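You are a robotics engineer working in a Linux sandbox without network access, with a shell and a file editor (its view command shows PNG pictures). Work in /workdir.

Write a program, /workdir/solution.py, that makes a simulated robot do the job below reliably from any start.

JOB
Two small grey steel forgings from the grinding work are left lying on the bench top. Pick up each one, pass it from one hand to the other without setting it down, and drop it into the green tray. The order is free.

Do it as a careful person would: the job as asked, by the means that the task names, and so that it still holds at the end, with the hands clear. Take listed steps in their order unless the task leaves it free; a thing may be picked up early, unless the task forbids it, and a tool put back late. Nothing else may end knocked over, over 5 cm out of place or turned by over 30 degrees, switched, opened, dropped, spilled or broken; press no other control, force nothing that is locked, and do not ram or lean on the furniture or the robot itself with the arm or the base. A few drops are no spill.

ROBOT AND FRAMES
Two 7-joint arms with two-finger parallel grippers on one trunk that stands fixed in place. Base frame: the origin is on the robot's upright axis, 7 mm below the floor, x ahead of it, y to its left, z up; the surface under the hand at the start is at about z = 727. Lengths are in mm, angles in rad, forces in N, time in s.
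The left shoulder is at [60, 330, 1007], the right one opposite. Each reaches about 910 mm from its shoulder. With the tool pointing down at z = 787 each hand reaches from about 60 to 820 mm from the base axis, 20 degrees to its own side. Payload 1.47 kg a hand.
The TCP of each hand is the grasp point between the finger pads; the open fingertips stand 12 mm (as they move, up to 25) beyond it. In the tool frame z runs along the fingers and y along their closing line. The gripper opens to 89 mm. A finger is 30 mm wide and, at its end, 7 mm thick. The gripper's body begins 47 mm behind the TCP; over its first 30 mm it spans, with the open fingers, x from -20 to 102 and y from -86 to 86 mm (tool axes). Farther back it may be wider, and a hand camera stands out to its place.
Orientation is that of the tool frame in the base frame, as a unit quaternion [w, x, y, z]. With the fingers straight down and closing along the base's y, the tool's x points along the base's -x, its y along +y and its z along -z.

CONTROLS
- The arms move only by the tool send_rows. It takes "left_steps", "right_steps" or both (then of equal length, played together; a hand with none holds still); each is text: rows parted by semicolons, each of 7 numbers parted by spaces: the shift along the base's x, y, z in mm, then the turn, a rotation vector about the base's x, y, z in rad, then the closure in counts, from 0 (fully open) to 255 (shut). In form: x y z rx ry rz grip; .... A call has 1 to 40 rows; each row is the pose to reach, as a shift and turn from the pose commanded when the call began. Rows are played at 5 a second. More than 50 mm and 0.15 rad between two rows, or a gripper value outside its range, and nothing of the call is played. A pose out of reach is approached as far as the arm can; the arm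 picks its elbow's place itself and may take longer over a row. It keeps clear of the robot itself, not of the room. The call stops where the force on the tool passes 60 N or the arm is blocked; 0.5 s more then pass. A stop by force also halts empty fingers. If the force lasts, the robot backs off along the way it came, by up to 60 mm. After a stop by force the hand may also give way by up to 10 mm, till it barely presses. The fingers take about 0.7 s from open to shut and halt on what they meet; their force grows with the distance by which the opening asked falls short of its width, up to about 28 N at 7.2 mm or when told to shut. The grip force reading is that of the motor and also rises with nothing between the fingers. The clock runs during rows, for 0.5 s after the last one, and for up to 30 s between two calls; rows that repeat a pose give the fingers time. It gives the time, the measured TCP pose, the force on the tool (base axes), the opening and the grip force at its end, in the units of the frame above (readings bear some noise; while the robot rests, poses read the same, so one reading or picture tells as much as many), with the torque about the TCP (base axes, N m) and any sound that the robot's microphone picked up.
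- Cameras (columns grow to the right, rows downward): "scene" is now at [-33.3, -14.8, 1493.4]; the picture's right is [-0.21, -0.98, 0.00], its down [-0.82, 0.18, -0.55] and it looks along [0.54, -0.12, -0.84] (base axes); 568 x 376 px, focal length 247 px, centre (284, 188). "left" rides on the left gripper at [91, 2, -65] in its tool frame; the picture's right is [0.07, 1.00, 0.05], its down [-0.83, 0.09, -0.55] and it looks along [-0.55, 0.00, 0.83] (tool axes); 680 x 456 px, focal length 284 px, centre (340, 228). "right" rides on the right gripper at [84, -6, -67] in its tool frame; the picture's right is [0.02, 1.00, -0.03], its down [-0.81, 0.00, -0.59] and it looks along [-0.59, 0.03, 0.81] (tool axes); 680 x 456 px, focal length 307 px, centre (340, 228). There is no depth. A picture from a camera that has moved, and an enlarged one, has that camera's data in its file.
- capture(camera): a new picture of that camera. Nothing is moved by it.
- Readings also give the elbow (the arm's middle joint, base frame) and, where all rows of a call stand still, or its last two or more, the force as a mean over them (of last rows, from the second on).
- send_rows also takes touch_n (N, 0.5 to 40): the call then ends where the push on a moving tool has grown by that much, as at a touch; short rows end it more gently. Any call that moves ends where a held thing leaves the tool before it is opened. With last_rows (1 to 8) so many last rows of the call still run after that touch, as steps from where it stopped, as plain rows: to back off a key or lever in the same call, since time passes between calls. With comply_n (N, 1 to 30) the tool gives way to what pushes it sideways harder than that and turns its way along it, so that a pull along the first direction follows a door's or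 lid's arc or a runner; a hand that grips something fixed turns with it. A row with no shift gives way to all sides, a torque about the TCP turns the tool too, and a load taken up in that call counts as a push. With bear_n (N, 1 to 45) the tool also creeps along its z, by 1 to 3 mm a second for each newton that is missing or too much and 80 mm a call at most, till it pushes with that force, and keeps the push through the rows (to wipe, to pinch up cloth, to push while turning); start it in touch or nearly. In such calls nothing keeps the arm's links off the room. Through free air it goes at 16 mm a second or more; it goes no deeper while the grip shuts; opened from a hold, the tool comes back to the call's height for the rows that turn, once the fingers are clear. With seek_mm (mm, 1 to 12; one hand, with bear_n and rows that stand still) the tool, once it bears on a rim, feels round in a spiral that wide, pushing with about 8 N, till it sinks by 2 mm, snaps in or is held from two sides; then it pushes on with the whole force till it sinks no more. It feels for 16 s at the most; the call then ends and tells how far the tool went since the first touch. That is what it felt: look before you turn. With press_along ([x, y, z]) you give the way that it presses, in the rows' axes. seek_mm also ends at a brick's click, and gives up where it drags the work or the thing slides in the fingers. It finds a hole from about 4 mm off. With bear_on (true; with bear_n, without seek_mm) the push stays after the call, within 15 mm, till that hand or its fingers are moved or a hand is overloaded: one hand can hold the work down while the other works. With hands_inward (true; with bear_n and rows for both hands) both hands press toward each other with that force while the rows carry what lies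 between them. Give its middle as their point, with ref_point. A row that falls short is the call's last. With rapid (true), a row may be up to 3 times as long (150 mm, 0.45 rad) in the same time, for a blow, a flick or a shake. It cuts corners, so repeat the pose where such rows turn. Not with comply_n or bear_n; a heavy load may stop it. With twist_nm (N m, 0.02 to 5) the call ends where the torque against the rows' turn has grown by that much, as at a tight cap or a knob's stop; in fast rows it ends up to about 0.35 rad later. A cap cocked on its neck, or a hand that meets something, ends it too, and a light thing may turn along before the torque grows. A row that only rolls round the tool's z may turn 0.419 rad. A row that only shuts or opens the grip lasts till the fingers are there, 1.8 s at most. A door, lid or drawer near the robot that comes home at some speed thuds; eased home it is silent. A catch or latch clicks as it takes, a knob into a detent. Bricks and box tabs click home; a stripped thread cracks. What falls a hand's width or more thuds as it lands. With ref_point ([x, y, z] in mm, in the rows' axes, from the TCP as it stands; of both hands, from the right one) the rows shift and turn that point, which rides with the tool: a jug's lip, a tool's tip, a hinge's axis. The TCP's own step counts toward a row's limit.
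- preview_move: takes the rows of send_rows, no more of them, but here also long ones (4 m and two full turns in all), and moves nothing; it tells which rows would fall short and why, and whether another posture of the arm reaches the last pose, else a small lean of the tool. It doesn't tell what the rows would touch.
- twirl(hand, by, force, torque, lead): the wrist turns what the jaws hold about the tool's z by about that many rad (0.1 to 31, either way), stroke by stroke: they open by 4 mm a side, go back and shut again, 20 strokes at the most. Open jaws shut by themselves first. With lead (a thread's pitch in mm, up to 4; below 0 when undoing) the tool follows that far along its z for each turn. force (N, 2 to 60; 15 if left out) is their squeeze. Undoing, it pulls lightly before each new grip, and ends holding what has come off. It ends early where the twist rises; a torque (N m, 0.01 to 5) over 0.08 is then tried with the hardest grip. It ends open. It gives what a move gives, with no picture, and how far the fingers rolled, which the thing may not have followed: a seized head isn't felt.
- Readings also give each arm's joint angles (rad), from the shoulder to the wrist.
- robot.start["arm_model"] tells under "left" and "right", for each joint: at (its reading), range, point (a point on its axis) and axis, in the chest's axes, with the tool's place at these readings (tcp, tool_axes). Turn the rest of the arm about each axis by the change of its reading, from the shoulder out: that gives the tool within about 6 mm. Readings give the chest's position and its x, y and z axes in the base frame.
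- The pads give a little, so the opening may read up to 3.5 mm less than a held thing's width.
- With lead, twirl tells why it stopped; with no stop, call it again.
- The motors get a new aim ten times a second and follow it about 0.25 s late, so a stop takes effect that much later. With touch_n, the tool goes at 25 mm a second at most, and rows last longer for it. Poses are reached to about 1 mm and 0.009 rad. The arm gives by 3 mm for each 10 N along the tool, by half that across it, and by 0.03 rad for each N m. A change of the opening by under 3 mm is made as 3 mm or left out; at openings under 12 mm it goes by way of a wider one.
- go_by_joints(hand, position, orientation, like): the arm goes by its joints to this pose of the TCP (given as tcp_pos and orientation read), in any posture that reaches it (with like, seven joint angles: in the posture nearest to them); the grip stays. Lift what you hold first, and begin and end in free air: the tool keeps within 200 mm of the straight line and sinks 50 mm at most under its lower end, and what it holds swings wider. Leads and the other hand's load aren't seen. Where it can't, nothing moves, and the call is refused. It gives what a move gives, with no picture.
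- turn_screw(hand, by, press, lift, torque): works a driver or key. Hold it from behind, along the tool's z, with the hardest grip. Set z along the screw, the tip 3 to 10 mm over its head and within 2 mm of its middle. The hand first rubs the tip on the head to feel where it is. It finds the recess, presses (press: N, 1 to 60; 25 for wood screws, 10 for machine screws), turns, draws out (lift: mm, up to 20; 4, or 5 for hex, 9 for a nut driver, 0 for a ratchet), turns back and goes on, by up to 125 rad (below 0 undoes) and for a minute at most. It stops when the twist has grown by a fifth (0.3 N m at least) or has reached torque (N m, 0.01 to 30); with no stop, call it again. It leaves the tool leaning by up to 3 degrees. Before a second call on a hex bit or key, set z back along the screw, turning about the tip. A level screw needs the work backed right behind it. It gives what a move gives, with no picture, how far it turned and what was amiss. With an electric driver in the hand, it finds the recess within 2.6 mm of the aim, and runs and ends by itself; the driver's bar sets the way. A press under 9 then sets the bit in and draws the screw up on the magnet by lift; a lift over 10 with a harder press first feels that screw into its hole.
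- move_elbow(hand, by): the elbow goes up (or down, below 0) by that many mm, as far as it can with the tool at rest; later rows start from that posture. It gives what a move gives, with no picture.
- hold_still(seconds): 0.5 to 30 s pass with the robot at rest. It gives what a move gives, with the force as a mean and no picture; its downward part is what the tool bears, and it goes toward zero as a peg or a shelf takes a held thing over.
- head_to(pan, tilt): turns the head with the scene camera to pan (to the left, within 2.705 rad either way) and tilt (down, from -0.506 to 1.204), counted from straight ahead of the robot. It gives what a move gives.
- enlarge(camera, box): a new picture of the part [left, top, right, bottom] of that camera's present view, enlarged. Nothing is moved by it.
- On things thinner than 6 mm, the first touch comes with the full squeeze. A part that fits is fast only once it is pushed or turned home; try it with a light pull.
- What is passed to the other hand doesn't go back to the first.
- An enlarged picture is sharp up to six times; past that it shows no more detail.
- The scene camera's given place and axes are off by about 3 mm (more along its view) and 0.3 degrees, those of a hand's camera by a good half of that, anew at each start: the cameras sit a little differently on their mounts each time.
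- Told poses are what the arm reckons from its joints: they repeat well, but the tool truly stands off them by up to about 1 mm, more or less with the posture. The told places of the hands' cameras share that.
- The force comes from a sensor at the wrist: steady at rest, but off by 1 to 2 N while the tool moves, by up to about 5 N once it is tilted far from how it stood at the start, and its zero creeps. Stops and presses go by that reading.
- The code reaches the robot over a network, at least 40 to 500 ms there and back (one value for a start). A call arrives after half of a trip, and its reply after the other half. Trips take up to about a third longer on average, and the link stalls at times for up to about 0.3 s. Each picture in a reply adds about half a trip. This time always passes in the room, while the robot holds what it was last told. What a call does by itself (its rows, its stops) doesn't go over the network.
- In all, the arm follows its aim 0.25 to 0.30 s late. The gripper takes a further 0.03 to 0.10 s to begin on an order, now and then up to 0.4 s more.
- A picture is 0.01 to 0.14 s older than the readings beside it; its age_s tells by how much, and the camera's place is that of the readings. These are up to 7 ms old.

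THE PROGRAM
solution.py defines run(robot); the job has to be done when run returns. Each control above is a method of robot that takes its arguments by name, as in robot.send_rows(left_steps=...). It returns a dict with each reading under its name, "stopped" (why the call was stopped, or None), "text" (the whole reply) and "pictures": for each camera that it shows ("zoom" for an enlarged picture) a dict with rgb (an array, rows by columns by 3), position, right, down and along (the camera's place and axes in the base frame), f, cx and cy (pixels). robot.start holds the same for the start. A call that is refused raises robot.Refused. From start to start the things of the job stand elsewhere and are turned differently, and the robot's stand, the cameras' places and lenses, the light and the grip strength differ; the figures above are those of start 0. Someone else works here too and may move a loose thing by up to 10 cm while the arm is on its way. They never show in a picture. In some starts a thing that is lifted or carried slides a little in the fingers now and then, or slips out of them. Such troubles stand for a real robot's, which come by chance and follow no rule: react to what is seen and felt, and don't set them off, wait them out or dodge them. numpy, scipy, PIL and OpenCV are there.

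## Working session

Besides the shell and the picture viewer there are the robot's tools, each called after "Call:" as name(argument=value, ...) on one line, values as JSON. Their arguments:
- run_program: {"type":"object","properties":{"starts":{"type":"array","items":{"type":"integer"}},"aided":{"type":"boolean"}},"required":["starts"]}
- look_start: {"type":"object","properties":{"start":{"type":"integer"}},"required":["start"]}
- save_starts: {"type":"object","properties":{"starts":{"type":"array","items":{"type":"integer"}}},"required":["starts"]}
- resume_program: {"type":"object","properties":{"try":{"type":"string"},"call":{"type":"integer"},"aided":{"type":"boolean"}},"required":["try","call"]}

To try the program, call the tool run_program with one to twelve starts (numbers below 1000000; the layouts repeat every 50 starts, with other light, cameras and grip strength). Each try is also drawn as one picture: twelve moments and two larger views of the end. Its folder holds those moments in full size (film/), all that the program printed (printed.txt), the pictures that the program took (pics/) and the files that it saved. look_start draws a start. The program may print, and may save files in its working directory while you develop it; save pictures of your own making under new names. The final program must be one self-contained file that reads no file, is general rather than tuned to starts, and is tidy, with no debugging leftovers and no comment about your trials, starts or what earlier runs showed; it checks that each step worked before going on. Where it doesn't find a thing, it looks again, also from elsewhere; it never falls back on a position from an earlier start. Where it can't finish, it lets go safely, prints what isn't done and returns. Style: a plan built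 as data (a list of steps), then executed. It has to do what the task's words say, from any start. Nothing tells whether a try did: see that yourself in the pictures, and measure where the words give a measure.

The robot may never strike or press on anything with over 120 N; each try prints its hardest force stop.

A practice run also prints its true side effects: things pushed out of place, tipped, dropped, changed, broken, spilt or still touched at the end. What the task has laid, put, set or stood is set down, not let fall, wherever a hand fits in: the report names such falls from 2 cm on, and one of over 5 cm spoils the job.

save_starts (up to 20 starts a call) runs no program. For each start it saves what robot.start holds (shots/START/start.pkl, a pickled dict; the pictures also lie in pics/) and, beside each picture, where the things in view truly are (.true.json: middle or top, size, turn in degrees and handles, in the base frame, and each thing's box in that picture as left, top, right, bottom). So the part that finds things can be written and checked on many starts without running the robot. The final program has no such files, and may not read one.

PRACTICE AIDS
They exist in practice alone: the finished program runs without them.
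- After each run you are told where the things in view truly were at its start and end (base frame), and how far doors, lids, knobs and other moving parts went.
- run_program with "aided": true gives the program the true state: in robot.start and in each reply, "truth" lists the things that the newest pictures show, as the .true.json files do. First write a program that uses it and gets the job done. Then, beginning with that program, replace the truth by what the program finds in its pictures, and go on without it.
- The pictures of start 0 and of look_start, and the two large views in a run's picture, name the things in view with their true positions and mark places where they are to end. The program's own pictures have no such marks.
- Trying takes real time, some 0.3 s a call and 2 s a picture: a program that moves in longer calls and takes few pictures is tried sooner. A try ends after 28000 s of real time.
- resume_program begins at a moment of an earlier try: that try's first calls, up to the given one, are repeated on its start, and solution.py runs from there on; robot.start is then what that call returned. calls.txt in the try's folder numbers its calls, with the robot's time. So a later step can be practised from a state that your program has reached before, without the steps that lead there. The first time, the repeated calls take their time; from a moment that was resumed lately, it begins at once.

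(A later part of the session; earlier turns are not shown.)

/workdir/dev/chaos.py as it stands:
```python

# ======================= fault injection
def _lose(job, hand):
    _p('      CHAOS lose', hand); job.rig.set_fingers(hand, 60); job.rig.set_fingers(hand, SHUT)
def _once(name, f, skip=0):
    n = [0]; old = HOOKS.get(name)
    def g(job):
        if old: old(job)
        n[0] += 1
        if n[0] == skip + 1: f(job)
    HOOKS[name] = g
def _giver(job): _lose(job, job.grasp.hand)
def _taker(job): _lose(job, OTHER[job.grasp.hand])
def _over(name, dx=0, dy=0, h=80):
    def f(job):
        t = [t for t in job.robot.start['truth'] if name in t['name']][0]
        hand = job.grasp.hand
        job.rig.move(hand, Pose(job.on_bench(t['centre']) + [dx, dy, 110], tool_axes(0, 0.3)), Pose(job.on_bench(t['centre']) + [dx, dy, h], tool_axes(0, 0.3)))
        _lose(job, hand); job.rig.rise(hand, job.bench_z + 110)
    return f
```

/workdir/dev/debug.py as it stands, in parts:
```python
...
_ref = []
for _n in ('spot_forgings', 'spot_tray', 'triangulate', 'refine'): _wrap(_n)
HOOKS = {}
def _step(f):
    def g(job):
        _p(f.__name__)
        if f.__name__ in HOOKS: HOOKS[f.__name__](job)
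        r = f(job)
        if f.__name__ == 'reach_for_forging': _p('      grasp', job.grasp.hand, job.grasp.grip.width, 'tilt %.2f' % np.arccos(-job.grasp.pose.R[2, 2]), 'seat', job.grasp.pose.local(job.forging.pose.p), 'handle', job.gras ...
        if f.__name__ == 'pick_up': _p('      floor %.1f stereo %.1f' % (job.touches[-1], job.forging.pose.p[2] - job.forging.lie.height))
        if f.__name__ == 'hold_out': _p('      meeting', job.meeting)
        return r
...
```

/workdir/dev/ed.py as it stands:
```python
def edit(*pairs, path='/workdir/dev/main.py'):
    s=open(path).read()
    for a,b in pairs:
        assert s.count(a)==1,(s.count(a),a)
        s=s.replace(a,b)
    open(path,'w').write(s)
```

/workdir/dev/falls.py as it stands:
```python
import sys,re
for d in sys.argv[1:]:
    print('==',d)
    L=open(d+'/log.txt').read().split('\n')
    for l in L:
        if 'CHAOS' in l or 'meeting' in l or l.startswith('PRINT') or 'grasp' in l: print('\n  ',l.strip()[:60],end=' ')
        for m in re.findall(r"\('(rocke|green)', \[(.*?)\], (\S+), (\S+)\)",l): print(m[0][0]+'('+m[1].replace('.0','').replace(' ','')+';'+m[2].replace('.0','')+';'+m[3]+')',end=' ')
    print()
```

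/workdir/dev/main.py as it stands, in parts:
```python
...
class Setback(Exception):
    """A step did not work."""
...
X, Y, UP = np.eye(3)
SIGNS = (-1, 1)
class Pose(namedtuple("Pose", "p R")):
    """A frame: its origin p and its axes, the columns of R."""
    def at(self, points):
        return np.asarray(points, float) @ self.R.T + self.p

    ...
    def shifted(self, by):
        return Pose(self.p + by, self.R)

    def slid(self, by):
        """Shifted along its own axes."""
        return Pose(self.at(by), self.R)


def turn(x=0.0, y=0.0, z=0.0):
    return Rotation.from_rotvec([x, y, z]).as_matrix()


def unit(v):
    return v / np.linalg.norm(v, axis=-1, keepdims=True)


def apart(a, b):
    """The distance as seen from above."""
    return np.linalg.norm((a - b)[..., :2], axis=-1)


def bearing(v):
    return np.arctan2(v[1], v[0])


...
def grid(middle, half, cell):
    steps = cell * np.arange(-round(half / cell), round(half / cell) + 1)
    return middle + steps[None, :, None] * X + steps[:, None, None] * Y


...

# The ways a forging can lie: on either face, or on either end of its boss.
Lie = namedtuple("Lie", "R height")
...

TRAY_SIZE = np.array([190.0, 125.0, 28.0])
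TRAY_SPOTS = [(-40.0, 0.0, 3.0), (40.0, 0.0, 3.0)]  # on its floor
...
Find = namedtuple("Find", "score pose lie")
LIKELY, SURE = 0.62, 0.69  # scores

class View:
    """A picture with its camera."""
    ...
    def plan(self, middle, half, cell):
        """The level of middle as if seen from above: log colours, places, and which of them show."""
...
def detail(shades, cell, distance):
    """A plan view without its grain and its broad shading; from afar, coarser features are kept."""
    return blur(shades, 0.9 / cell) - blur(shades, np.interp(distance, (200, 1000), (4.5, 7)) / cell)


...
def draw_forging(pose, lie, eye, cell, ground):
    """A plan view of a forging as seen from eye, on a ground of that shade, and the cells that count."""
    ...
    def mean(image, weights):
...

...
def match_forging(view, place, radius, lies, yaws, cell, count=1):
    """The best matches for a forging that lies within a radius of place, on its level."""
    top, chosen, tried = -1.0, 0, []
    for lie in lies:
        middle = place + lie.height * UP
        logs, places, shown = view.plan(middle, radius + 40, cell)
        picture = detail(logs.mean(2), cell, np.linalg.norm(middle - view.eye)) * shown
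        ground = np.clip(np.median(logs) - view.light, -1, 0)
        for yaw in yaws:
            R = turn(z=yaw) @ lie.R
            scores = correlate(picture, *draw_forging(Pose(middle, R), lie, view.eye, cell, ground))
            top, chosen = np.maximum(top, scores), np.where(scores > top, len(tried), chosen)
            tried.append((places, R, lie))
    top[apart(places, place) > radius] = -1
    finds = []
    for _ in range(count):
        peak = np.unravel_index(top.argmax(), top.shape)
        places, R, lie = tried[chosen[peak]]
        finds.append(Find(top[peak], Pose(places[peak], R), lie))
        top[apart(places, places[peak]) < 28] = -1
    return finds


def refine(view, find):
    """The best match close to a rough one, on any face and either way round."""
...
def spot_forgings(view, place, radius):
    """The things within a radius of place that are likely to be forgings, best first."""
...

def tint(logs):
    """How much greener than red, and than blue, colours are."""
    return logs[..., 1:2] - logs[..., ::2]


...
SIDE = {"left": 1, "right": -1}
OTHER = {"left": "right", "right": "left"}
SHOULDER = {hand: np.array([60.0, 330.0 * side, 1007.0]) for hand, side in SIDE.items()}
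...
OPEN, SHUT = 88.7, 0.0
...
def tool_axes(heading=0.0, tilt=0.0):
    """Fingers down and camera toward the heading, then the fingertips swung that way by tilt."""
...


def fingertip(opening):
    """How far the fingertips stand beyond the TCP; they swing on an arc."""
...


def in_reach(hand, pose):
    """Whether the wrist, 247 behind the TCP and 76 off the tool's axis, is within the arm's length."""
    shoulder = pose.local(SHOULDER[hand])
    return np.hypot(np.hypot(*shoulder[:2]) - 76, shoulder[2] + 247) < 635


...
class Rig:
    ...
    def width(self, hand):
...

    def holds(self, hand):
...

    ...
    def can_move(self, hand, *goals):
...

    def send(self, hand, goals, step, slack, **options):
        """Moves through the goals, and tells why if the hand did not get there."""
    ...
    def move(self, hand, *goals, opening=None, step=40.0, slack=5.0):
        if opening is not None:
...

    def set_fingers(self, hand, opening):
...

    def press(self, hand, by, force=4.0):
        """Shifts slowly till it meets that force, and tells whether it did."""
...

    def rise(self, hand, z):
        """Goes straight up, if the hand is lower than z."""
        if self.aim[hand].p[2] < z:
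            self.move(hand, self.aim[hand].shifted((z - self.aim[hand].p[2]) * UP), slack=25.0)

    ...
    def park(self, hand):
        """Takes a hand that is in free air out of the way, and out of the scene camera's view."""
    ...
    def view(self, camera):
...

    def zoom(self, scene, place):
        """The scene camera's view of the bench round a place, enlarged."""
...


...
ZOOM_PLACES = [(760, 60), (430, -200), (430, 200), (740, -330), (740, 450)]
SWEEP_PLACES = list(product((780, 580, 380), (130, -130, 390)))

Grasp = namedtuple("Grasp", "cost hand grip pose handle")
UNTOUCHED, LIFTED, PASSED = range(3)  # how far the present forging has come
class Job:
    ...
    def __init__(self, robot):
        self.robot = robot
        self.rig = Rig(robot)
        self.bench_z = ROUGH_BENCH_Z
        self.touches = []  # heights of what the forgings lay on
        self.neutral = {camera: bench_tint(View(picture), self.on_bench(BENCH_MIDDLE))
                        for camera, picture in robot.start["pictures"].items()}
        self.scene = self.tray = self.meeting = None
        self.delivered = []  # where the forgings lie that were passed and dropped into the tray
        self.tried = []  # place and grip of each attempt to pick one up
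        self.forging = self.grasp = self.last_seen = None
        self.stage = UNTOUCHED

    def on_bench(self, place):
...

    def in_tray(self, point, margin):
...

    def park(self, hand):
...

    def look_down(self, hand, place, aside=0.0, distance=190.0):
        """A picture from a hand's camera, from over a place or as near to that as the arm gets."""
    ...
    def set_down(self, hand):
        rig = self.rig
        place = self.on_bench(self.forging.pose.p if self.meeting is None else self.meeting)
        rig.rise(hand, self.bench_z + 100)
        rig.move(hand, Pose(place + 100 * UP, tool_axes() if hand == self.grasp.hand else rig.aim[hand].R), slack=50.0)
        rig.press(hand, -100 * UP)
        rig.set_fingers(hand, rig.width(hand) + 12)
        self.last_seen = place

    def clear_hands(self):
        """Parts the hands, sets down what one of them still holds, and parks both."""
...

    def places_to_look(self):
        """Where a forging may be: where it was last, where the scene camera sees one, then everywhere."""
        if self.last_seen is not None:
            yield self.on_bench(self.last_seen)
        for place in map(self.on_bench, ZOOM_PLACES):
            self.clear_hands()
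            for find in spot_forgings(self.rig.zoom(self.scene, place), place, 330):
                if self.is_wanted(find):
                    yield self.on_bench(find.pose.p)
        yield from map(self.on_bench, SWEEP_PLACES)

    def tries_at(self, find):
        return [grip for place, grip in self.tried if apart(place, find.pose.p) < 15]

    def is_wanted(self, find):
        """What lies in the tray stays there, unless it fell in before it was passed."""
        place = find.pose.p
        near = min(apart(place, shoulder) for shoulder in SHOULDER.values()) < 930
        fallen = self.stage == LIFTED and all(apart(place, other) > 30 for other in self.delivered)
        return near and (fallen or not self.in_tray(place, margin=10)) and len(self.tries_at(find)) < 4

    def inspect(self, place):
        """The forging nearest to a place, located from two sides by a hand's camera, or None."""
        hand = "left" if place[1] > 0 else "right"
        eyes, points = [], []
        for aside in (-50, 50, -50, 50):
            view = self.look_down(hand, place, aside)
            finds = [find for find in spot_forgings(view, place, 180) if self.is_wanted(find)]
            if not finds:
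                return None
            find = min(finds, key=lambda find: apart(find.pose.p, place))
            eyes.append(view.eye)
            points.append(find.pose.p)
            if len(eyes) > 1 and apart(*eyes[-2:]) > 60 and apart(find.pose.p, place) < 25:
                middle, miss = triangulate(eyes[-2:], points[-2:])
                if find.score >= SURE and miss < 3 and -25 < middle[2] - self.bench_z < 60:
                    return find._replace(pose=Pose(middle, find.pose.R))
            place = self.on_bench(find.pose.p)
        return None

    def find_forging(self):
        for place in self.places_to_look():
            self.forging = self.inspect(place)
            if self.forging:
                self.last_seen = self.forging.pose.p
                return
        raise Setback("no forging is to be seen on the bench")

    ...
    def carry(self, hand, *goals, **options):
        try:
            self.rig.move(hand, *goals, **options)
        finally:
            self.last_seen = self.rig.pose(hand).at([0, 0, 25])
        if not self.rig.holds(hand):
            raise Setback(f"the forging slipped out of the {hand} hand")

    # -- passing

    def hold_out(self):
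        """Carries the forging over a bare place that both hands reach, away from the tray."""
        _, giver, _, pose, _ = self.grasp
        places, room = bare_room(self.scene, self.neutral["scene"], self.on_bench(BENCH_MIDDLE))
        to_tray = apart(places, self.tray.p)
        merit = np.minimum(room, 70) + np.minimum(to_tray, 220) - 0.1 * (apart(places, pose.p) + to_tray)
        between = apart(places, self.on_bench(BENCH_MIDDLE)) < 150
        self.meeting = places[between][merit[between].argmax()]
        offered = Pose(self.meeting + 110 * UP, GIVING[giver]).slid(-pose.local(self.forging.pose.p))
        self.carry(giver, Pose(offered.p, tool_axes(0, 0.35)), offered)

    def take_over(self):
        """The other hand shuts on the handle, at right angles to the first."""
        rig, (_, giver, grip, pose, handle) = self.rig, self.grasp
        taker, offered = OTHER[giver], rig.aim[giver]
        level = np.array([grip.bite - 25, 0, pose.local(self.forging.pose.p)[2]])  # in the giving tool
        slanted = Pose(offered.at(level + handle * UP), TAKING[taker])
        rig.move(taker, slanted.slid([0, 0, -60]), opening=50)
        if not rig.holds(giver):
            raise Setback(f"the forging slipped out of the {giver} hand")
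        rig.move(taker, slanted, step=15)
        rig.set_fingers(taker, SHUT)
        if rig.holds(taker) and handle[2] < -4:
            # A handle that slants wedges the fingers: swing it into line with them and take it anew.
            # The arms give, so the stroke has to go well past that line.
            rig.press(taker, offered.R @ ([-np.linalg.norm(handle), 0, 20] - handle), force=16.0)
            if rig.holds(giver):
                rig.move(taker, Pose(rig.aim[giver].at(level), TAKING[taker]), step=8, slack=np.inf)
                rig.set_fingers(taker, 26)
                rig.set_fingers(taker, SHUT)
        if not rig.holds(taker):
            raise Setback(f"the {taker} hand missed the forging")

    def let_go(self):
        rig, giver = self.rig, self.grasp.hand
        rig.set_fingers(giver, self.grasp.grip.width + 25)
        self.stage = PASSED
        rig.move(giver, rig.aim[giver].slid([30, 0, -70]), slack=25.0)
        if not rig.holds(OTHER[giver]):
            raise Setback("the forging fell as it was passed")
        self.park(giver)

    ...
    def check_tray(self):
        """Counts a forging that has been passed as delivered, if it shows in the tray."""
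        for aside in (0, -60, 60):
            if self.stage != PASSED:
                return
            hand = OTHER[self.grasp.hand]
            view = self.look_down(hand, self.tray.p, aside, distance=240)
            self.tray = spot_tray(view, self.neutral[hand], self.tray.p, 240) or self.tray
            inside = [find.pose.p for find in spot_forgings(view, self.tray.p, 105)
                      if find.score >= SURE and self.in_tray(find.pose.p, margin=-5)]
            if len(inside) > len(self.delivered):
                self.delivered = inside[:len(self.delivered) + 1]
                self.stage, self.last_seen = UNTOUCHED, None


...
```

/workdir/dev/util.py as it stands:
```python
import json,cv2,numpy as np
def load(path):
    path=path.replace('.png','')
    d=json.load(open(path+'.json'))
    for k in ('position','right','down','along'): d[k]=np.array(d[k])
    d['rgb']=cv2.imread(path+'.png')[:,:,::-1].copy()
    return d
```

View /tmp/c.png

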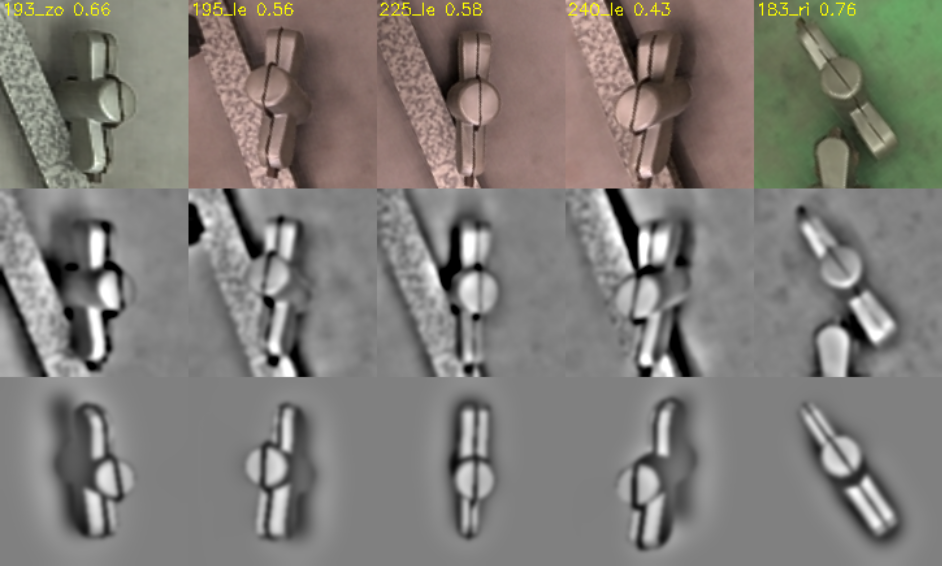

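```bash
cd /workdir/dev && cp main.py main_v2.py && python - <<'E'
from ed import edit
s=open('main.py').read()
def between(a,b): 
    i=s.index(a); return s[i:s.index(b,i)]
edit(
(between("# The ways a forging can lie","TRAY_SIZE ="),
'''# The ways a forging can lie, on either face or on either end of its boss: its axes, the height of
# its middle, and the level width of its boss, across its arms.
Lie = namedtuple("Lie", "R height width")
LIES = [Lie(turn(y=0.12), 7.5, 26.0), Lie(turn(y=0.12) @ turn(x=np.pi), 7.5, 26.0),
        Lie(turn(x=np.pi / 2), 13.0, 15.0), Lie(turn(x=-np.pi / 2), 13.0, 15.0)]
HANDLE = np.array([19.0, 3.5, 0.0])  # the middle of one of its arms

'''),
("LIKELY, SURE = 0.62, 0.69","LIKELY, SURE = 0.42, 0.46"),
('''    top, chosen, tried = -1.0, 0, []
''','''    ring = np.uint8(np.abs(apart(grid(place, 10, cell), place) - 8.5) < 1.5)
    top, chosen, tried = -1.0, 0, []
'''),
('''            top, chosen = np.maximum(top''','''            scores -= 0.5 * cv2.dilate(scores, ring)  # a straight edge matches as well a little way off
            top, chosen = np.maximum(top'''),
('''def tint(logs):''','''def freest_way(view, find):
    """The level direction that leads away from whatever lies close to a forging."""
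    logs, places, _ = view.plan(find.pose.p, 36, 1.5)
    _, itself = draw_forging(find.pose, find.lie, view.eye, 1.5, 0.0)
    unlike_ground = np.abs(logs - np.median(logs[~itself], axis=0)).sum(2) * ~itself
    return unit(np.tensordot(unlike_ground, find.pose.p - places))


def tint(logs):'''),
('''SWEEP_PLACES = list(product((780, 580, 380), (130, -130, 390)))

Grasp = namedtuple("Grasp", "cost hand grip pose handle")''',
'''SWEEP_PLACES = [(x, y) for y, x in product((90, -90, 270, -270), (800, 650, 500, 350))]
SEAT, BITE = -9.0, -18.0  # along the giving tool's x: the boss, and the tips of the taking fingers

Grasp = namedtuple("Grasp", "cost hand pose handle")'''),
('''        self.tried = []  # place and grip of each attempt to pick one up
        self.forging = self.grasp = self.last_seen = None
''','''        self.waiting = []  # where forgings were seen that have not been lifted yet
        self.failures = []  # where one could not be picked up
        self.forging = self.grasp = None
'''),
('''        self.last_seen = place
''',''),
(between("    def places_to_look","    def inspect"),
'''    def places_to_look(self):
        """Where a forging may be: where the scene camera sees one, then all over the bench."""
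        for place in map(self.on_bench, ZOOM_PLACES):
            self.clear_hands()
            finds = spot_forgings(self.rig.zoom(self.scene, place), place, 330)
            seen = [self.on_bench(find.pose.p) for find in finds if self.is_wanted(find.pose.p)]
            if self.stage == UNTOUCHED:
                self.waiting += seen
            yield from seen
        yield from map(self.on_bench, SWEEP_PLACES)

    def is_wanted(self, place):
        """A forging that was lost comes first. One in the tray stays, unless it fell in before it was passed."""
        near = min(apart(place, shoulder) for shoulder in SHOULDER.values()) < 930
        waits = self.stage != UNTOUCHED and count_near(self.waiting, place)
        stays = self.in_tray(place, margin=5) and (self.stage != LIFTED or count_near(self.delivered, place))
        return near and not waits and not stays and count_near(self.failures, place) < 3

'''),
('''def bearing(v):''','''def count_near(places, place):
    return sum(apart(place, other) < 22 for other in places)


def bearing(v):'''),
("if self.is_wanted(find)]","if self.is_wanted(find.pose.p)]"),
('''        hand = "left" if place[1] > 0 else "right"
''','''        hand = nearer_hand(place)
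'''),
('''def in_reach(hand, pose):''','''def nearer_hand(place):
    return "left" if place[1] > 0 else "right"


def in_reach(hand, pose):'''),
(between("                self.last_seen = self.forging.pose.p","    # -- passing"),
'''                return
        self.waiting = []
        raise Setback("no forging is to be seen on the bench")

    # -- picking up

    def draw_clear(self):
        """If it could not be picked up where it lies, the fingertips slide the forging away from its neighbours."""
        rig, middle = self.rig, self.forging.pose.p
        if not count_near(self.failures, middle):
            return
        hand = nearer_hand(middle)
        way = freest_way(self.look_down(hand, middle), self.forging)
        outward = bearing(middle - SHOULDER[hand])
        lean = np.interp(apart(middle, SHOULDER[hand]), (620, 860), (0.0, 0.7))
        R = turn(z=outward) @ turn(y=-lean) @ tool_axes(np.arctan(np.tan(bearing(way) - outward)))
        on_top = Pose(middle + self.forging.lie.height * UP + 7 * way, R).slid([0, 0, -fingertip(SHUT)])
        rig.move(hand, on_top.shifted(70 * UP), on_top.shifted(25 * UP), opening=SHUT)
        if not rig.press(hand, -38 * UP):
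            raise Setback("the fingertips missed the forging")
        rig.drag(hand, 30 * way)
        self.find_forging()

    def grasps(self):
        """The ways to take the forging by its boss, each with the least tilt of the tool that reaches it."""
        _, part, lie = self.forging
        for hand, sign in product(SIDE, SIGNS):
            for tilt in np.arange(0.1, 0.96, 0.025):
                # The fingers' lower corner, at x = -15, stays 1 above what the forging lies on.
                depth = (lie.height - 1 - (SEAT + 15) * np.sin(tilt)) / np.cos(tilt)
                R = tool_axes(bearing(sign * part.R[:, 0]), tilt)
                pose = Pose(part.p, R).slid([-SEAT, 0, depth - fingertip(lie.width)])
                outward = unit(R[:2, 0]) @ unit((part.p - SHOULDER[hand])[:2])
                if in_reach(hand, pose) and outward > -0.2:
                    changes_hand = self.stage != UNTOUCHED and hand != self.grasp.hand
                    cost = tilt + apart(part.p, SHOULDER[hand]) / 5000 - 0.1 * outward + 2 * changes_hand
                    lever = part.R @ HANDLE @ R
                    yield Grasp(cost, hand, pose, -np.sign(lever[0]) * lever * (1, 0, 1))
                    break

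    def fail_here(self, why):
        self.failures.append(self.forging.pose.p)
        raise Setback(why)

    def reach_for_forging(self):
        for grasp in sorted(self.grasps(), key=lambda grasp: grasp.cost):
            over = grasp.pose.shifted(80 * UP)
            self.park(OTHER[grasp.hand])
            if self.rig.can_move(grasp.hand, over, grasp.pose):
                break
        else:
            self.fail_here("the forging is out of reach")
        self.grasp = grasp
        self.rig.move(grasp.hand, over, grasp.pose.shifted(40 * UP), opening=self.forging.lie.width + 15)
        now = refine(self.rig.view(grasp.hand), self.forging)
        if now.score < LIKELY or apart(now.pose.p, self.forging.pose.p) > 9:
            self.fail_here("the forging does not show between the fingers")

    def pick_up(self):
        rig, (_, hand, pose, _), (_, part, lie) = self.rig, self.grasp, self.forging
        if not rig.press(hand, pose.p - 14 * UP - rig.aim[hand].p):
            self.fail_here("the fingers found nothing under the forging")
        floor = rig.pose(hand).at([-15, 0, fingertip(rig.opening[hand])])[2]
        higher = floor - (part.p[2] - lie.height)
        if higher > 8:
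            self.fail_here("something is in the fingers' way")
        self.touches.append(floor)
        self.bench_z = min(self.touches)
        rig.move(hand, pose.shifted(higher * UP))
        rig.set_fingers(hand, SHUT)
        if abs(rig.width(hand) - lie.width) > 3.5:
            rig.set_fingers(hand, lie.width + 15)
            self.fail_here("the fingers did not close squarely on the forging")
        self.stage = LIFTED
        self.waiting = [place for place in self.waiting if apart(place, part.p) > 30]
        self.carry(hand, pose.shifted(70 * UP))

    def check_hold(self, hand):
        if not self.rig.holds(hand):
            raise Setback(f"the forging is not in the {hand} hand")

    def carry(self, hand, *goals):
        self.rig.move(hand, *goals)
        self.check_hold(hand)

'''),
("_, giver, _, pose, _ = self.grasp","_, giver, pose, _ = self.grasp"),
("np.minimum(room, 70) + np.minimum(to_tray, 220)","np.minimum(room, 90) + 0.5 * np.minimum(to_tray, 200)"),
("(_, giver, grip, pose, handle)","(_, giver, pose, handle)"),
("grip.bite - 25","BITE - fingertip(12)"),
('''        if not rig.holds(giver):
            raise Setback(f"the forging slipped out of the {giver} hand")
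''','''        self.check_hold(giver)
'''),
('''        if not rig.holds(taker):
            raise Setback(f"the {taker} hand missed the forging")
''','''        self.check_hold(taker)
'''),
("self.grasp.grip.width + 25","self.forging.lie.width + 25"),
('''        if not rig.holds(OTHER[giver]):
            raise Setback("the forging fell as it was passed")
''','''        self.check_hold(OTHER[giver])
'''),
("self.stage, self.last_seen = UNTOUCHED, None","self.stage = UNTOUCHED"),
('''    def rise(self, hand, z):''','''    def drag(self, hand, by):
        """Shifts while it bears down lightly."""
        self.send(hand, [self.aim[hand].shifted(by)], 2.5, np.inf, bear_n=5.0, press_along=[0, 0, -1])
        self.aim[hand] = self.pose(hand)

    def rise(self, hand, z):'''),
)
E
sed -i "s/job.grasp.grip.width/job.forging.lie.width/; s/for _n in ('spot_forgings', /for _n in ('freest_way', 'spot_forgings', /" debug.py
python -m pyflakes main.py; awk 'length>120' main.py; grep -n "last_seen\|tried\|grip\b" main.py
cd /workdir; cat > /tmp/s.py <<'E'
_once('take_over', _giver)
_once('carry_to_tray', _taker)
_once('drop', _taker)
_once('hold_out', _over('blue tray', 20, 40), 3)
E
cat dev/main.py dev/debug.py dev/chaos.py /tmp/s.py > solution.py
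```

```text
199:    top, chosen, tried = -1.0, 0, []
209:            top, chosen = np.maximum(top, scores), np.where(scores > top, len(tried), chosen)
210:            tried.append((places, R, lie))
215:        places, R, lie = tried[chosen[peak]]
python3.13: No module named pyflakes
```

Call:
run_program(starts=[106,108,109], aided=true)

```text
start 106: the program ran to its end; ended at 2210 s after 609 calls; force stops 0; side effects: none; picture: runs/016_start106/film.png
truly, at the start (base frame, mm): rocker forging middle [788.0, 72.0, 731.0], turned -54.0 degrees; green tray for ground parts middle [318.0, -251.0, 738.0], turned -114.0 degrees; rocker forging middle [756.0, -20.0, 731.0], turned 6.0 degrees; red stop button on the bench box middle [608.0, 788.0, 785.0], slid to -0.0 (shut 0.0, open 4.0); green start button on the bench box middle [661.0, 785.0, 785.0], slid to -0.0 (shut 0.0, open 4.0); emergency stop knob middle [726.0, 781.0, 801.0], slid to 0.0 (shut 0.0, open 8.0); taped finger guard middle [650.0, -176.0, 732.0], turned 21.0 degrees; blue tray for rough parts middle [505.0, -112.0, 738.0], turned -70.0 degrees; blackened wad of tape middle [696.0, -216.0, 733.0], turned -93.0 degrees; right work glove middle [733.0, -306.0, 730.0]; left bench drawer middle [411.0, 491.0, 614.0], slid to 0.0 (shut 0.0, open 280.0); taped finger guard middle [665.0, -111.0, 732.0], turned 32.0 degrees; taped finger guard middle [751.0, -148.0, 732.0], turned -120.0 degrees; folded lime sack middle [773.0, 453.0, 728.0], its own corners [[635.0, 532.0, 724.0], [635.0, 531.0, 726.0], [637.0, 531.0, 728.0], [638.0, 532.0, 731.0]], 26% lying open; taped finger guard middle [570.0, 277.0, 732.0], turned -23.0 degrees; spanner middle [657.0, 312.0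, 727.0], turned -12.0 degrees
truly, at the end (base frame, mm): rocker forging middle [311.0, -178.0, 735.0], turned -47.0 degrees; green tray for ground parts middle [317.0, -251.0, 738.0], turned -113.0 degrees; rocker forging middle [484.0, 11.0, 737.0], turned 23.0 degrees; flat file middle [516.0, 188.0, 731.0], turned -74.0 degrees; taped finger guard middle [570.0, 277.0, 732.0], turned -23.0 degrees; spanner middle [657.0, 312.0, 727.0], turned -12.0 degrees; left bench drawer middle [411.0, 491.0, 614.0], slid to 0.0 (shut 0.0, open 280.0); blue tray for rough parts middle [506.0, -111.0, 738.0], turned -69.0 degrees; right work glove middle [733.0, -306.0, 730.0]; taped finger guard middle [650.0, -176.0, 732.0], turned 21.0 degrees; left work glove middle [647.0, 173.0, 730.0]; blackened wad of tape middle [696.0, -216.0, 733.0], turned -93.0 degrees; folded lime sack middle [773.0, 453.0, 728.0], its own corners [[635.0, 532.0, 724.0], [635.0, 531.0, 726.0], [637.0, 531.0, 728.0], [638.0, 532.0, 731.0]], 26% lying open
truly, parts that move: red stop button on the bench box slides from 0 (shut) to 4 (open) mm: -0 at the start, -0 to -0 on the way, -0 at the end; green start button on the bench box slides from 0 (shut) to 4 (open) mm: -0 at the start, -0 to -0 on the way, -0 at the end; emergency stop knob slides from 0 (shut) to 8 (open) mm: 0 at the start, 0 to 0 on the way, 0 at the end; left bench drawer slides from 0 (shut) to 280 (open) mm: 0 at the start, 0 to 0 on the way, 0 at the end; phone side key slides from 0 (shut) to 1 (open) mm: -0 at the start, -0 to -0 on the way, -0 at the end; right bench drawer slides from 0 (shut) to 280 (open) mm: 0 at the start, 0 to 0 on the way, 0 at the end
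Setback: the forging is not in the right hand
Setback: the forging is not in the left hand
Setback: something is in the fingers' way
Setback: something is in the fingers' way
Setback: something is in the fingers' way
Setback: no forging is to be seen on the bench
Setback: the forging is not in the right hand
Not done: pass one forging and drop it into the green tray
Setback: no forging is to be seen on the bench
Setback: no forging is to be seen on the bench
Setback: no forging is to be seen on the bench
Setback: no forging is to be seen on the bench
Setback: no forging is to be seen on the bench
Setback: no forging is to be seen on the bench
Setback: no forging is to be seen on the bench
Not done: pass the other and drop it into the green tray
Done: take the hands clear

start 108: the program ran to its end; ended at 2338 s after 652 calls; force stops 0; side effects: none; picture: runs/016_start108/film.png
truly, at the start (base frame, mm): rocker forging middle [781.0, 156.0, 732.0], turned -33.0 degrees; green tray for ground parts middle [368.0, -111.0, 739.0], turned 40.0 degrees; rocker forging middle [754.0, 63.0, 732.0], turned 14.0 degrees; flat file middle [484.0, 223.0, 732.0], turned -112.0 degrees; taped finger guard middle [468.0, 348.0, 733.0], turned 17.0 degrees; left work glove middle [616.0, 236.0, 731.0]; blackened wad of tape middle [583.0, 102.0, 733.0], turned -120.0 degrees; blue tray for rough parts middle [563.0, -42.0, 739.0], turned -84.0 degrees; spanner middle [642.0, 378.0, 728.0], turned 1.0 degrees; taped finger guard middle [697.0, -103.0, 733.0], turned 26.0 degrees; blackened wad of tape middle [726.0, -141.0, 734.0], turned -84.0 degrees
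truly, at the end (base frame, mm): rocker forging middle [398.0, -89.0, 743.0], turned 96.0 degrees; green tray for ground parts middle [368.0, -107.0, 739.0], turned 41.0 degrees; rocker forging middle [397.0, -26.0, 747.0], turned -91.0 degrees; taped finger guard middle [468.0, 348.0, 733.0], turned 17.0 degrees; flat file middle [476.0, 227.0, 732.0], turned -117.0 degrees; spanner middle [642.0, 378.0, 728.0], turned 1.0 degrees; left work glove middle [616.0, 236.0, 731.0]; folded lime sack middle [697.0, 532.0, 729.0], its own corners [[548.0, 589.0, 725.0], [548.0, 587.0, 727.0], [550.0, 587.0, 729.0], [551.0, 589.0, 732.0]], 26% lying open; left bench drawer middle [333.0, 513.0, 615.0], slid to 0.0 (shut 0.0, open 280.0); mobile phone middle [770.0, 272.0, 753.0], turned -102.0 degrees; orange tape roll middle [773.0, 296.0, 737.0], turned -84.0 degrees; red stop button on the bench box middle [482.0, 837.0, 786.0], slid to -0.0 (shut 0.0, open 4.0); phone side key middle [773.0, 232.0, 753.0], slid to -0.0 (shut 0.0, open 1.0)
truly, parts that move: left bench drawer slides from 0 (shut) to 280 (open) mm: 0 at the start, 0 to 0 on the way, 0 at the end; red stop button on the bench box slides from 0 (shut) to 4 (open) mm: -0 at the start, -0 to -0 on the way, -0 at the end; phone side key slides from 0 (shut) to 1 (open) mm: -0 at the start, -0 to -0 on the way, -0 at the end; right bench drawer slides from 0 (shut) to 280 (open) mm: 0 at the start, 0 to 0 on the way, 0 at the end
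Setback: the forging is not in the left hand
Setback: the forging is not in the right hand
Setback: the forging is not in the right hand
Setback: no forging is to be seen on the bench
Setback: the forging is not in the left hand
Setback: no forging is to be seen on the bench
Not done: pass one forging and drop it into the green tray
Setback: no forging is to be seen on the bench
Setback: no forging is to be seen on the bench
Setback: no forging is to be seen on the bench
Setback: no forging is to be seen on the bench
Setback: no forging is to be seen on the bench
Setback: no forging is to be seen on the bench
Setback: no forging is to be seen on the bench
Not done: pass the other and drop it into the green tray
Done: take the hands clear

start 109: the program ran to its end; ended at 2739 s after 729 calls; force stops 0; side effects: none; picture: runs/016_start109/film.png
truly, at the start (base frame, mm): rocker forging middle [816.0, 166.0, 727.0], turned -44.0 degrees; green tray for ground parts middle [445.0, -181.0, 733.0], turned -87.0 degrees; rocker forging middle [779.0, 67.0, 727.0], turned 15.0 degrees; blue tray for rough parts middle [588.0, -37.0, 733.0], turned -84.0 degrees; taped finger guard middle [707.0, -102.0, 727.0], turned 42.0 degrees; blackened wad of tape middle [750.0, -136.0, 728.0], turned -84.0 degrees; flat file middle [482.0, 221.0, 727.0], turned -58.0 degrees; taped finger guard middle [697.0, -42.0, 727.0], turned 118.0 degrees; right work glove middle [801.0, -219.0, 725.0]; taped finger guard middle [525.0, 331.0, 727.0], turned -7.0 degrees; taped finger guard middle [808.0, -82.0, 727.0], turned -89.0 degrees; left work glove middle [642.0, 240.0, 725.0]; blackened wad of tape middle [687.0, 111.0, 727.0], turned -73.0 degrees
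truly, at the end (base frame, mm): rocker forging middle [445.0, -105.0, 742.0], turned -111.0 degrees; green tray for ground parts middle [445.0, -180.0, 733.0], turned -87.0 degrees; rocker forging middle [467.0, -20.0, 732.0], turned 95.0 degrees; taped finger guard middle [525.0, 331.0, 727.0], turned -7.0 degrees; flat file middle [482.0, 221.0, 727.0], turned -58.0 degrees; spanner middle [634.0, 382.0, 723.0], turned 2.0 degrees; left bench drawer middle [359.0, 518.0, 609.0], slid to 0.0 (shut 0.0, open 280.0); left work glove middle [642.0, 240.0, 725.0]; folded lime sack middle [723.0, 537.0, 723.0], its own corners [[574.0, 594.0, 720.0], [574.0, 592.0, 721.0], [576.0, 592.0, 724.0], [577.0, 594.0, 726.0]], 26% lying open; mobile phone middle [795.0, 276.0, 747.0], turned -102.0 degrees
truly, parts that move: left bench drawer slides from 0 (shut) to 280 (open) mm: 0 at the start, 0 to 0 on the way, 0 at the end; phone side key slides from 0 (shut) to 1 (open) mm: -0 at the start, -0 to -0 on the way, -0 at the end; right bench drawer slides from 0 (shut) to 280 (open) mm: 0 at the start, 0 to 0 on the way, 0 at the end; contact wheel turns from 0 (shut) to 360 (open) degrees: 0 at the start, 0 to 0 on the way, 0 at the end
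Setback: the forging is not in the left hand
Setback: no forging is to be seen on the bench
Setback: the forging is not in the right hand
Setback: the forging is not in the right hand
Setback: no forging is to be seen on the bench
Setback: no forging is to be seen on the bench
Setback: no forging is to be seen on the bench
Not done: pass one forging and drop it into the green tray
Setback: no forging is to be seen on the bench
Setback: no forging is to be seen on the bench
Setback: no forging is to be seen on the bench
Setback: no forging is to be seen on the bench
Setback: no forging is to be seen on the bench
Setback: no forging is to be seen on the bench
Setback: no forging is to be seen on the bench
Not done: pass the other and drop it into the green tray
Done: take the hands clear
```

```bash
cd /workdir; for s in 106 108 109; do python dev/brief.py runs/016_start$s | sed 's/\( ()\)\+/ ()../g' | cut -c1-260 | head -17; done; python dev/falls.py runs/016_* | cut -c1-200 | grep -v "no forging\|PRINT\|meeting"
```

```text
016_start106 
    (.71F .60F .45F) (.78F .75F) (.71F .71F) r(.72F) R26 t0.27 dz-0.4 h[-8 0 20] w0.0/1N 
   !! take_over Setback: the forging is not in the right hand 
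    (.58F .57F .45F) (.71F) (.75F) r(.63F) R26 t0.10 dz-3.6 h[-10 0 19] w10.0/1N 
   !! carry_to_tray Setback: the forging is not in the left hand T() T() T() 
    (.58F .45F) (.60S) (.59S) (.55S) r(.50S) R15 t0.10 
   !! pick_up Setback: something is in the fingers' way T() T() T() 
    (.57F .44F) (.59S) (.58S) (.57S) r(.53S) R15 t0.10 
   !! pick_up Setback: something is in the fingers' way T() T() T() 
    (.57F .44F) (.59S) (.59S) (.56S) r(.50S) R15 t0.10 
   !! pick_up Setback: something is in the fingers' way T() T() T() 
    (.57F .44F) (.59S) (.65s) (.43F) ().. (.72F) ().. (.58s) ().. (.69F) ().. 
   !! find_forging Setback: no forging is to be seen on the bench T() T() T() 
    (.57F .45F) (.75F) (.74F) r(.70F) L26 t0.35 dz-1.3 h[-7 -0 21] w15.6/1N w11.2/13N w11.2/2N w11.2/1N c[0 0 38] 
   !! drop Setback: the forging is not in the right hand 
   !! drop Not done: pass one forging and drop it into the green tray T(.67f) 
    (.44F) ().. (.67f .60S) (.65s) (.43F) ().. (.56s) ().. (.65f) 
016_start108 
    (.75F .67F) (.80F .77F) (.81F .62F) r(.74F) L26 t0.20 dz-0.3 h[-10 1 18] w0.0/0N 
   !! take_over Setback: the forging is not in the left hand 
    (.67F) ().. (.65F) (.75F) (.74F) r(.71F) L26 t0.10 dz3.0 h[-10 0 18] w9.9/2N 
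   !! carry_to_tray Setback: the forging is not in the right hand T() T() T() 
    (.67F) ().. (.57S) (.64s) (.64S) r(.51S) L15 t0.10 dz2.1 h[-9 1 12] w11.5/6N c[1 3 37] 
   !! drop Setback: the forging is not in the right hand T() T() T() 
    (.67F) ().. (.77F) ().. (.67F) (.70F) ().. 
   !! find_forging Setback: no forging is to be seen on the bench T() T() T() 
    (.67F) (.78F .42F) (.75F) r(.70F) L26 t0.18 dz4.8 h[-10 -1 19] 
   !! hold_out Setback: the forging is not in the left hand 
    (.60s) (.61s) (.59s) r(.60s) L15 t0.10 dz-1.9 h[-10 1 12] w11.5/3N w10.4/17N w9.9/6N w25.9/3N w9.9/5N c[0 2 34] T() T() T() T() T() T() 
    ().. (.44F) ().. 
   !! find_forging Setback: no forging is to be seen on the bench 
   !! find_forging Not done: pass one forging and drop it into the green tray T() T() T() 
    ().. (.42F) ().. (.44F) ().. 
   !! find_forging Setback: no forging is to be seen on the bench T() T() T() 
016_start109 
    (.73F .63F .44S) (.75F .68F) (.78F .63F) r(.73F) L26 t0.30 dz-0.5 h[-7 -0 20] w60.0/3N w0.0/3N 
   !! take_over Setback: the forging is not in the left hand 
    (.62F .44S) ().. (.76F) ().. (.68F) ().. 
   !! find_forging Setback: no forging is to be seen on the bench 
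    (.62F .43S) (.72F) (.67F) r(.70F) L26 t0.37 dz2.7 h[-11 0 25] w14.8/1N w11.2/13N w11.2/2N w11.2/2N 
   !! carry_to_tray Setback: the forging is not in the right hand T() T() T() 
    (.43S) ().. (.70f) (.74f) (.75f .53s) r(.69f) L26 t0.10 dz1.5 h[-7 -0 19] w13.2/2N w11.2/1N w11.2/2N w11.2/0N c[0 1 36] 
   !! drop Setback: the forging is not in the right hand T() T(.43F) T() 
    (.44S) ().. (.43f) ().. 
   !! find_forging Setback: no forging is to be seen on the bench T() T(.43F) T(.43f) 
    (.44S) ().. (.44f) ().. 
   !! find_forging Setback: no forging is to be seen on the bench T(.42f) T() T() 
    (.44S) ().. (.44f) ().. 
   !! find_forging Setback: no forging is to be seen on the bench 
   !! find_forging Not done: pass one forging and drop it into the green tray T() T(.43F) T(.43f) 
    (.43S) ().. (.44f) ().. 
== runs/016_start106
g(318,-251,738;-114;0) r(756,-20,731;6;7) r(788,72,731;-54;7) 
   grasp right 26.0 tilt 0.27 seat [-9.   0.  19.8] handle [-18 r(756,-19,731;0;5) r(756,-19,801;0;5) r(628,-53,833;-91;66) 
   CHAOS lose right r(559,0,731;-157;0) 
   grasp right 26.0 tilt 0.10 seat [-9.  -0.  18.9] handle [-19 r(559,0,804;-157;0) r(416,29,834;90;51) 
   CHAOS lose left r(484,11,737;23;90) 
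   grasp right 15.0 tilt 0.10 seat [-9.   0.  13.5] handle [-19 
   grasp right 15.0 tilt 0.10 seat [-9.   0.  13.5] handle [-19 
   grasp right 15.0 tilt 0.10 seat [-9.   0.  13.5] handle [-19 
   grasp left 26.0 tilt 0.35 seat [-9.  -0.  20.1] handle [-16. r(628,-51,832;91;72) 
   CHAOS lose right g(317,-251,738;-113;0) r(311,-178,735;-47;173) 
== runs/016_start108
g(368,-111,739;40;0) r(754,63,732;14;7) r(781,156,732;-33;7) 
   grasp left 26.0 tilt 0.20 seat [-9.  -0.  19.4] handle [-18. r(505,112,836;90;63) 
   CHAOS lose left r(533,103,732;122;7) 
   grasp left 26.0 tilt 0.10 seat [-9.  -0.  18.9] handle [-19. r(532,103,732;121;7) r(532,103,799;121;7) r(469,80,836;-89;44) 
   CHAOS lose right r(495,125,738;63;90) 
   grasp left 15.0 tilt 0.10 seat [-9.  -0.  13.5] handle [-19. r(430,57,834;101;85) 
   CHAOS lose right g(368,-107,739;41;0) r(397,-26,747;-91;74) 
   grasp left 26.0 tilt 0.18 seat [-9.  -0.  19.3] handle [-18. r(579,-1,783;0;0) 
   CHAOS lose left r(584,18,742;-8;90) 
   grasp left 15.0 tilt 0.10 seat [-9.   0.  13.5] handle [-18. r(584,17,741;-8;90) r(584,17,742;-8;90) r(584,17,814;-8;90) r(509,108,837;92;89) 
== runs/016_start109
g(445,-181,733;-87;0) r(779,67,727;15;7) r(816,166,727;-44;7) 
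   grasp left 26.0 tilt 0.30 seat [-9.   0.  19.9] handle [-17. r(779,66,727;14;7) r(779,66,798;14;7) r(432,29,828;91;69) 
   CHAOS lose left r(467,-20,732;95;90) 
   grasp left 26.0 tilt 0.37 seat [-9.   0.  20.2] handle [-18. r(814,165,727;-46;6) r(814,166,790;-48;6) r(461,71,827;93;72) 
   CHAOS lose right r(452,141,727;-48;173) 
   grasp left 26.0 tilt 0.10 seat [-9.  -0.  18.9] handle [-18. r(450,140,727;-49;173) r(451,140,795;-49;173) r(428,69,828;89;122) 
   CHAOS lose right g(445,-180,733;-87;0) r(445,-105,742;-111;36) 
```

```bash
cd /workdir && cat > /tmp/c.py <<'E'
import sys; sys.path.insert(0,'/workdir/dev')
from main import *
from util import load
import glob,pickle
rows=[]
def P(d,a,b): return [f for f in sorted(glob.glob('/workdir/runs/%s/pics/*.png'%d)) if a<int(f.split('/')[-1][:3])<b]
A=[(f,np.array([467,-20,732.]),95) for f in P('016_start109',30,110)]+[(f,np.array([398,-89,743.]),96) for f in P('016_start108',290,330)]
keep=[]
for f,p,yaw in A:
    v=View(load(f)); logs,_,shown=v.plan(p,36,0.5)
    if not shown.all() or 'scene' in f: continue
    t=np.radians(yaw)+np.linspace(-.2,.2,5)
    find=match_forging(v,p-13*UP,10,LIES[2:],np.r_[t,t+np.pi],0.9)[0]
    rough=match_forging(v,p-13*UP,10,LIES[2:],np.linspace(0,2*np.pi,21,endpoint=False),1.3)[0]
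    logs,_,shown=v.plan(p,36,0.5)
    T,m=draw_forging(find.pose,find.lie,v.eye,0.5,np.clip(np.median(logs)-v.light,-1,0))
    D=detail(logs.mean(2),0.5,np.linalg.norm(p-v.eye))
    a=np.ascontiguousarray(np.uint8(np.clip(np.exp(logs)-10,0,255))[:,:,::-1]); cv2.putText(a,'%s %.2f %.2f'%(f.split('/')[-1][:6],find.score,rough.score),(1,11),0,0.42,(0,255,255),1)
    g=lambda x:cv2.cvtColor(np.uint8(np.clip(128+x*300,0,255)),cv2.COLOR_GRAY2BGR)
    rows.append(np.vstack([a,g(D),g(T)]))
rows=rows[:18]; rows+=[rows[0]*0]*(18-len(rows))
cv2.imwrite('/tmp/c.png',np.vstack([np.hstack(rows[:9]),np.hstack(rows[9:])]))
E
python /tmp/c.py
```

```text
(no output)
```

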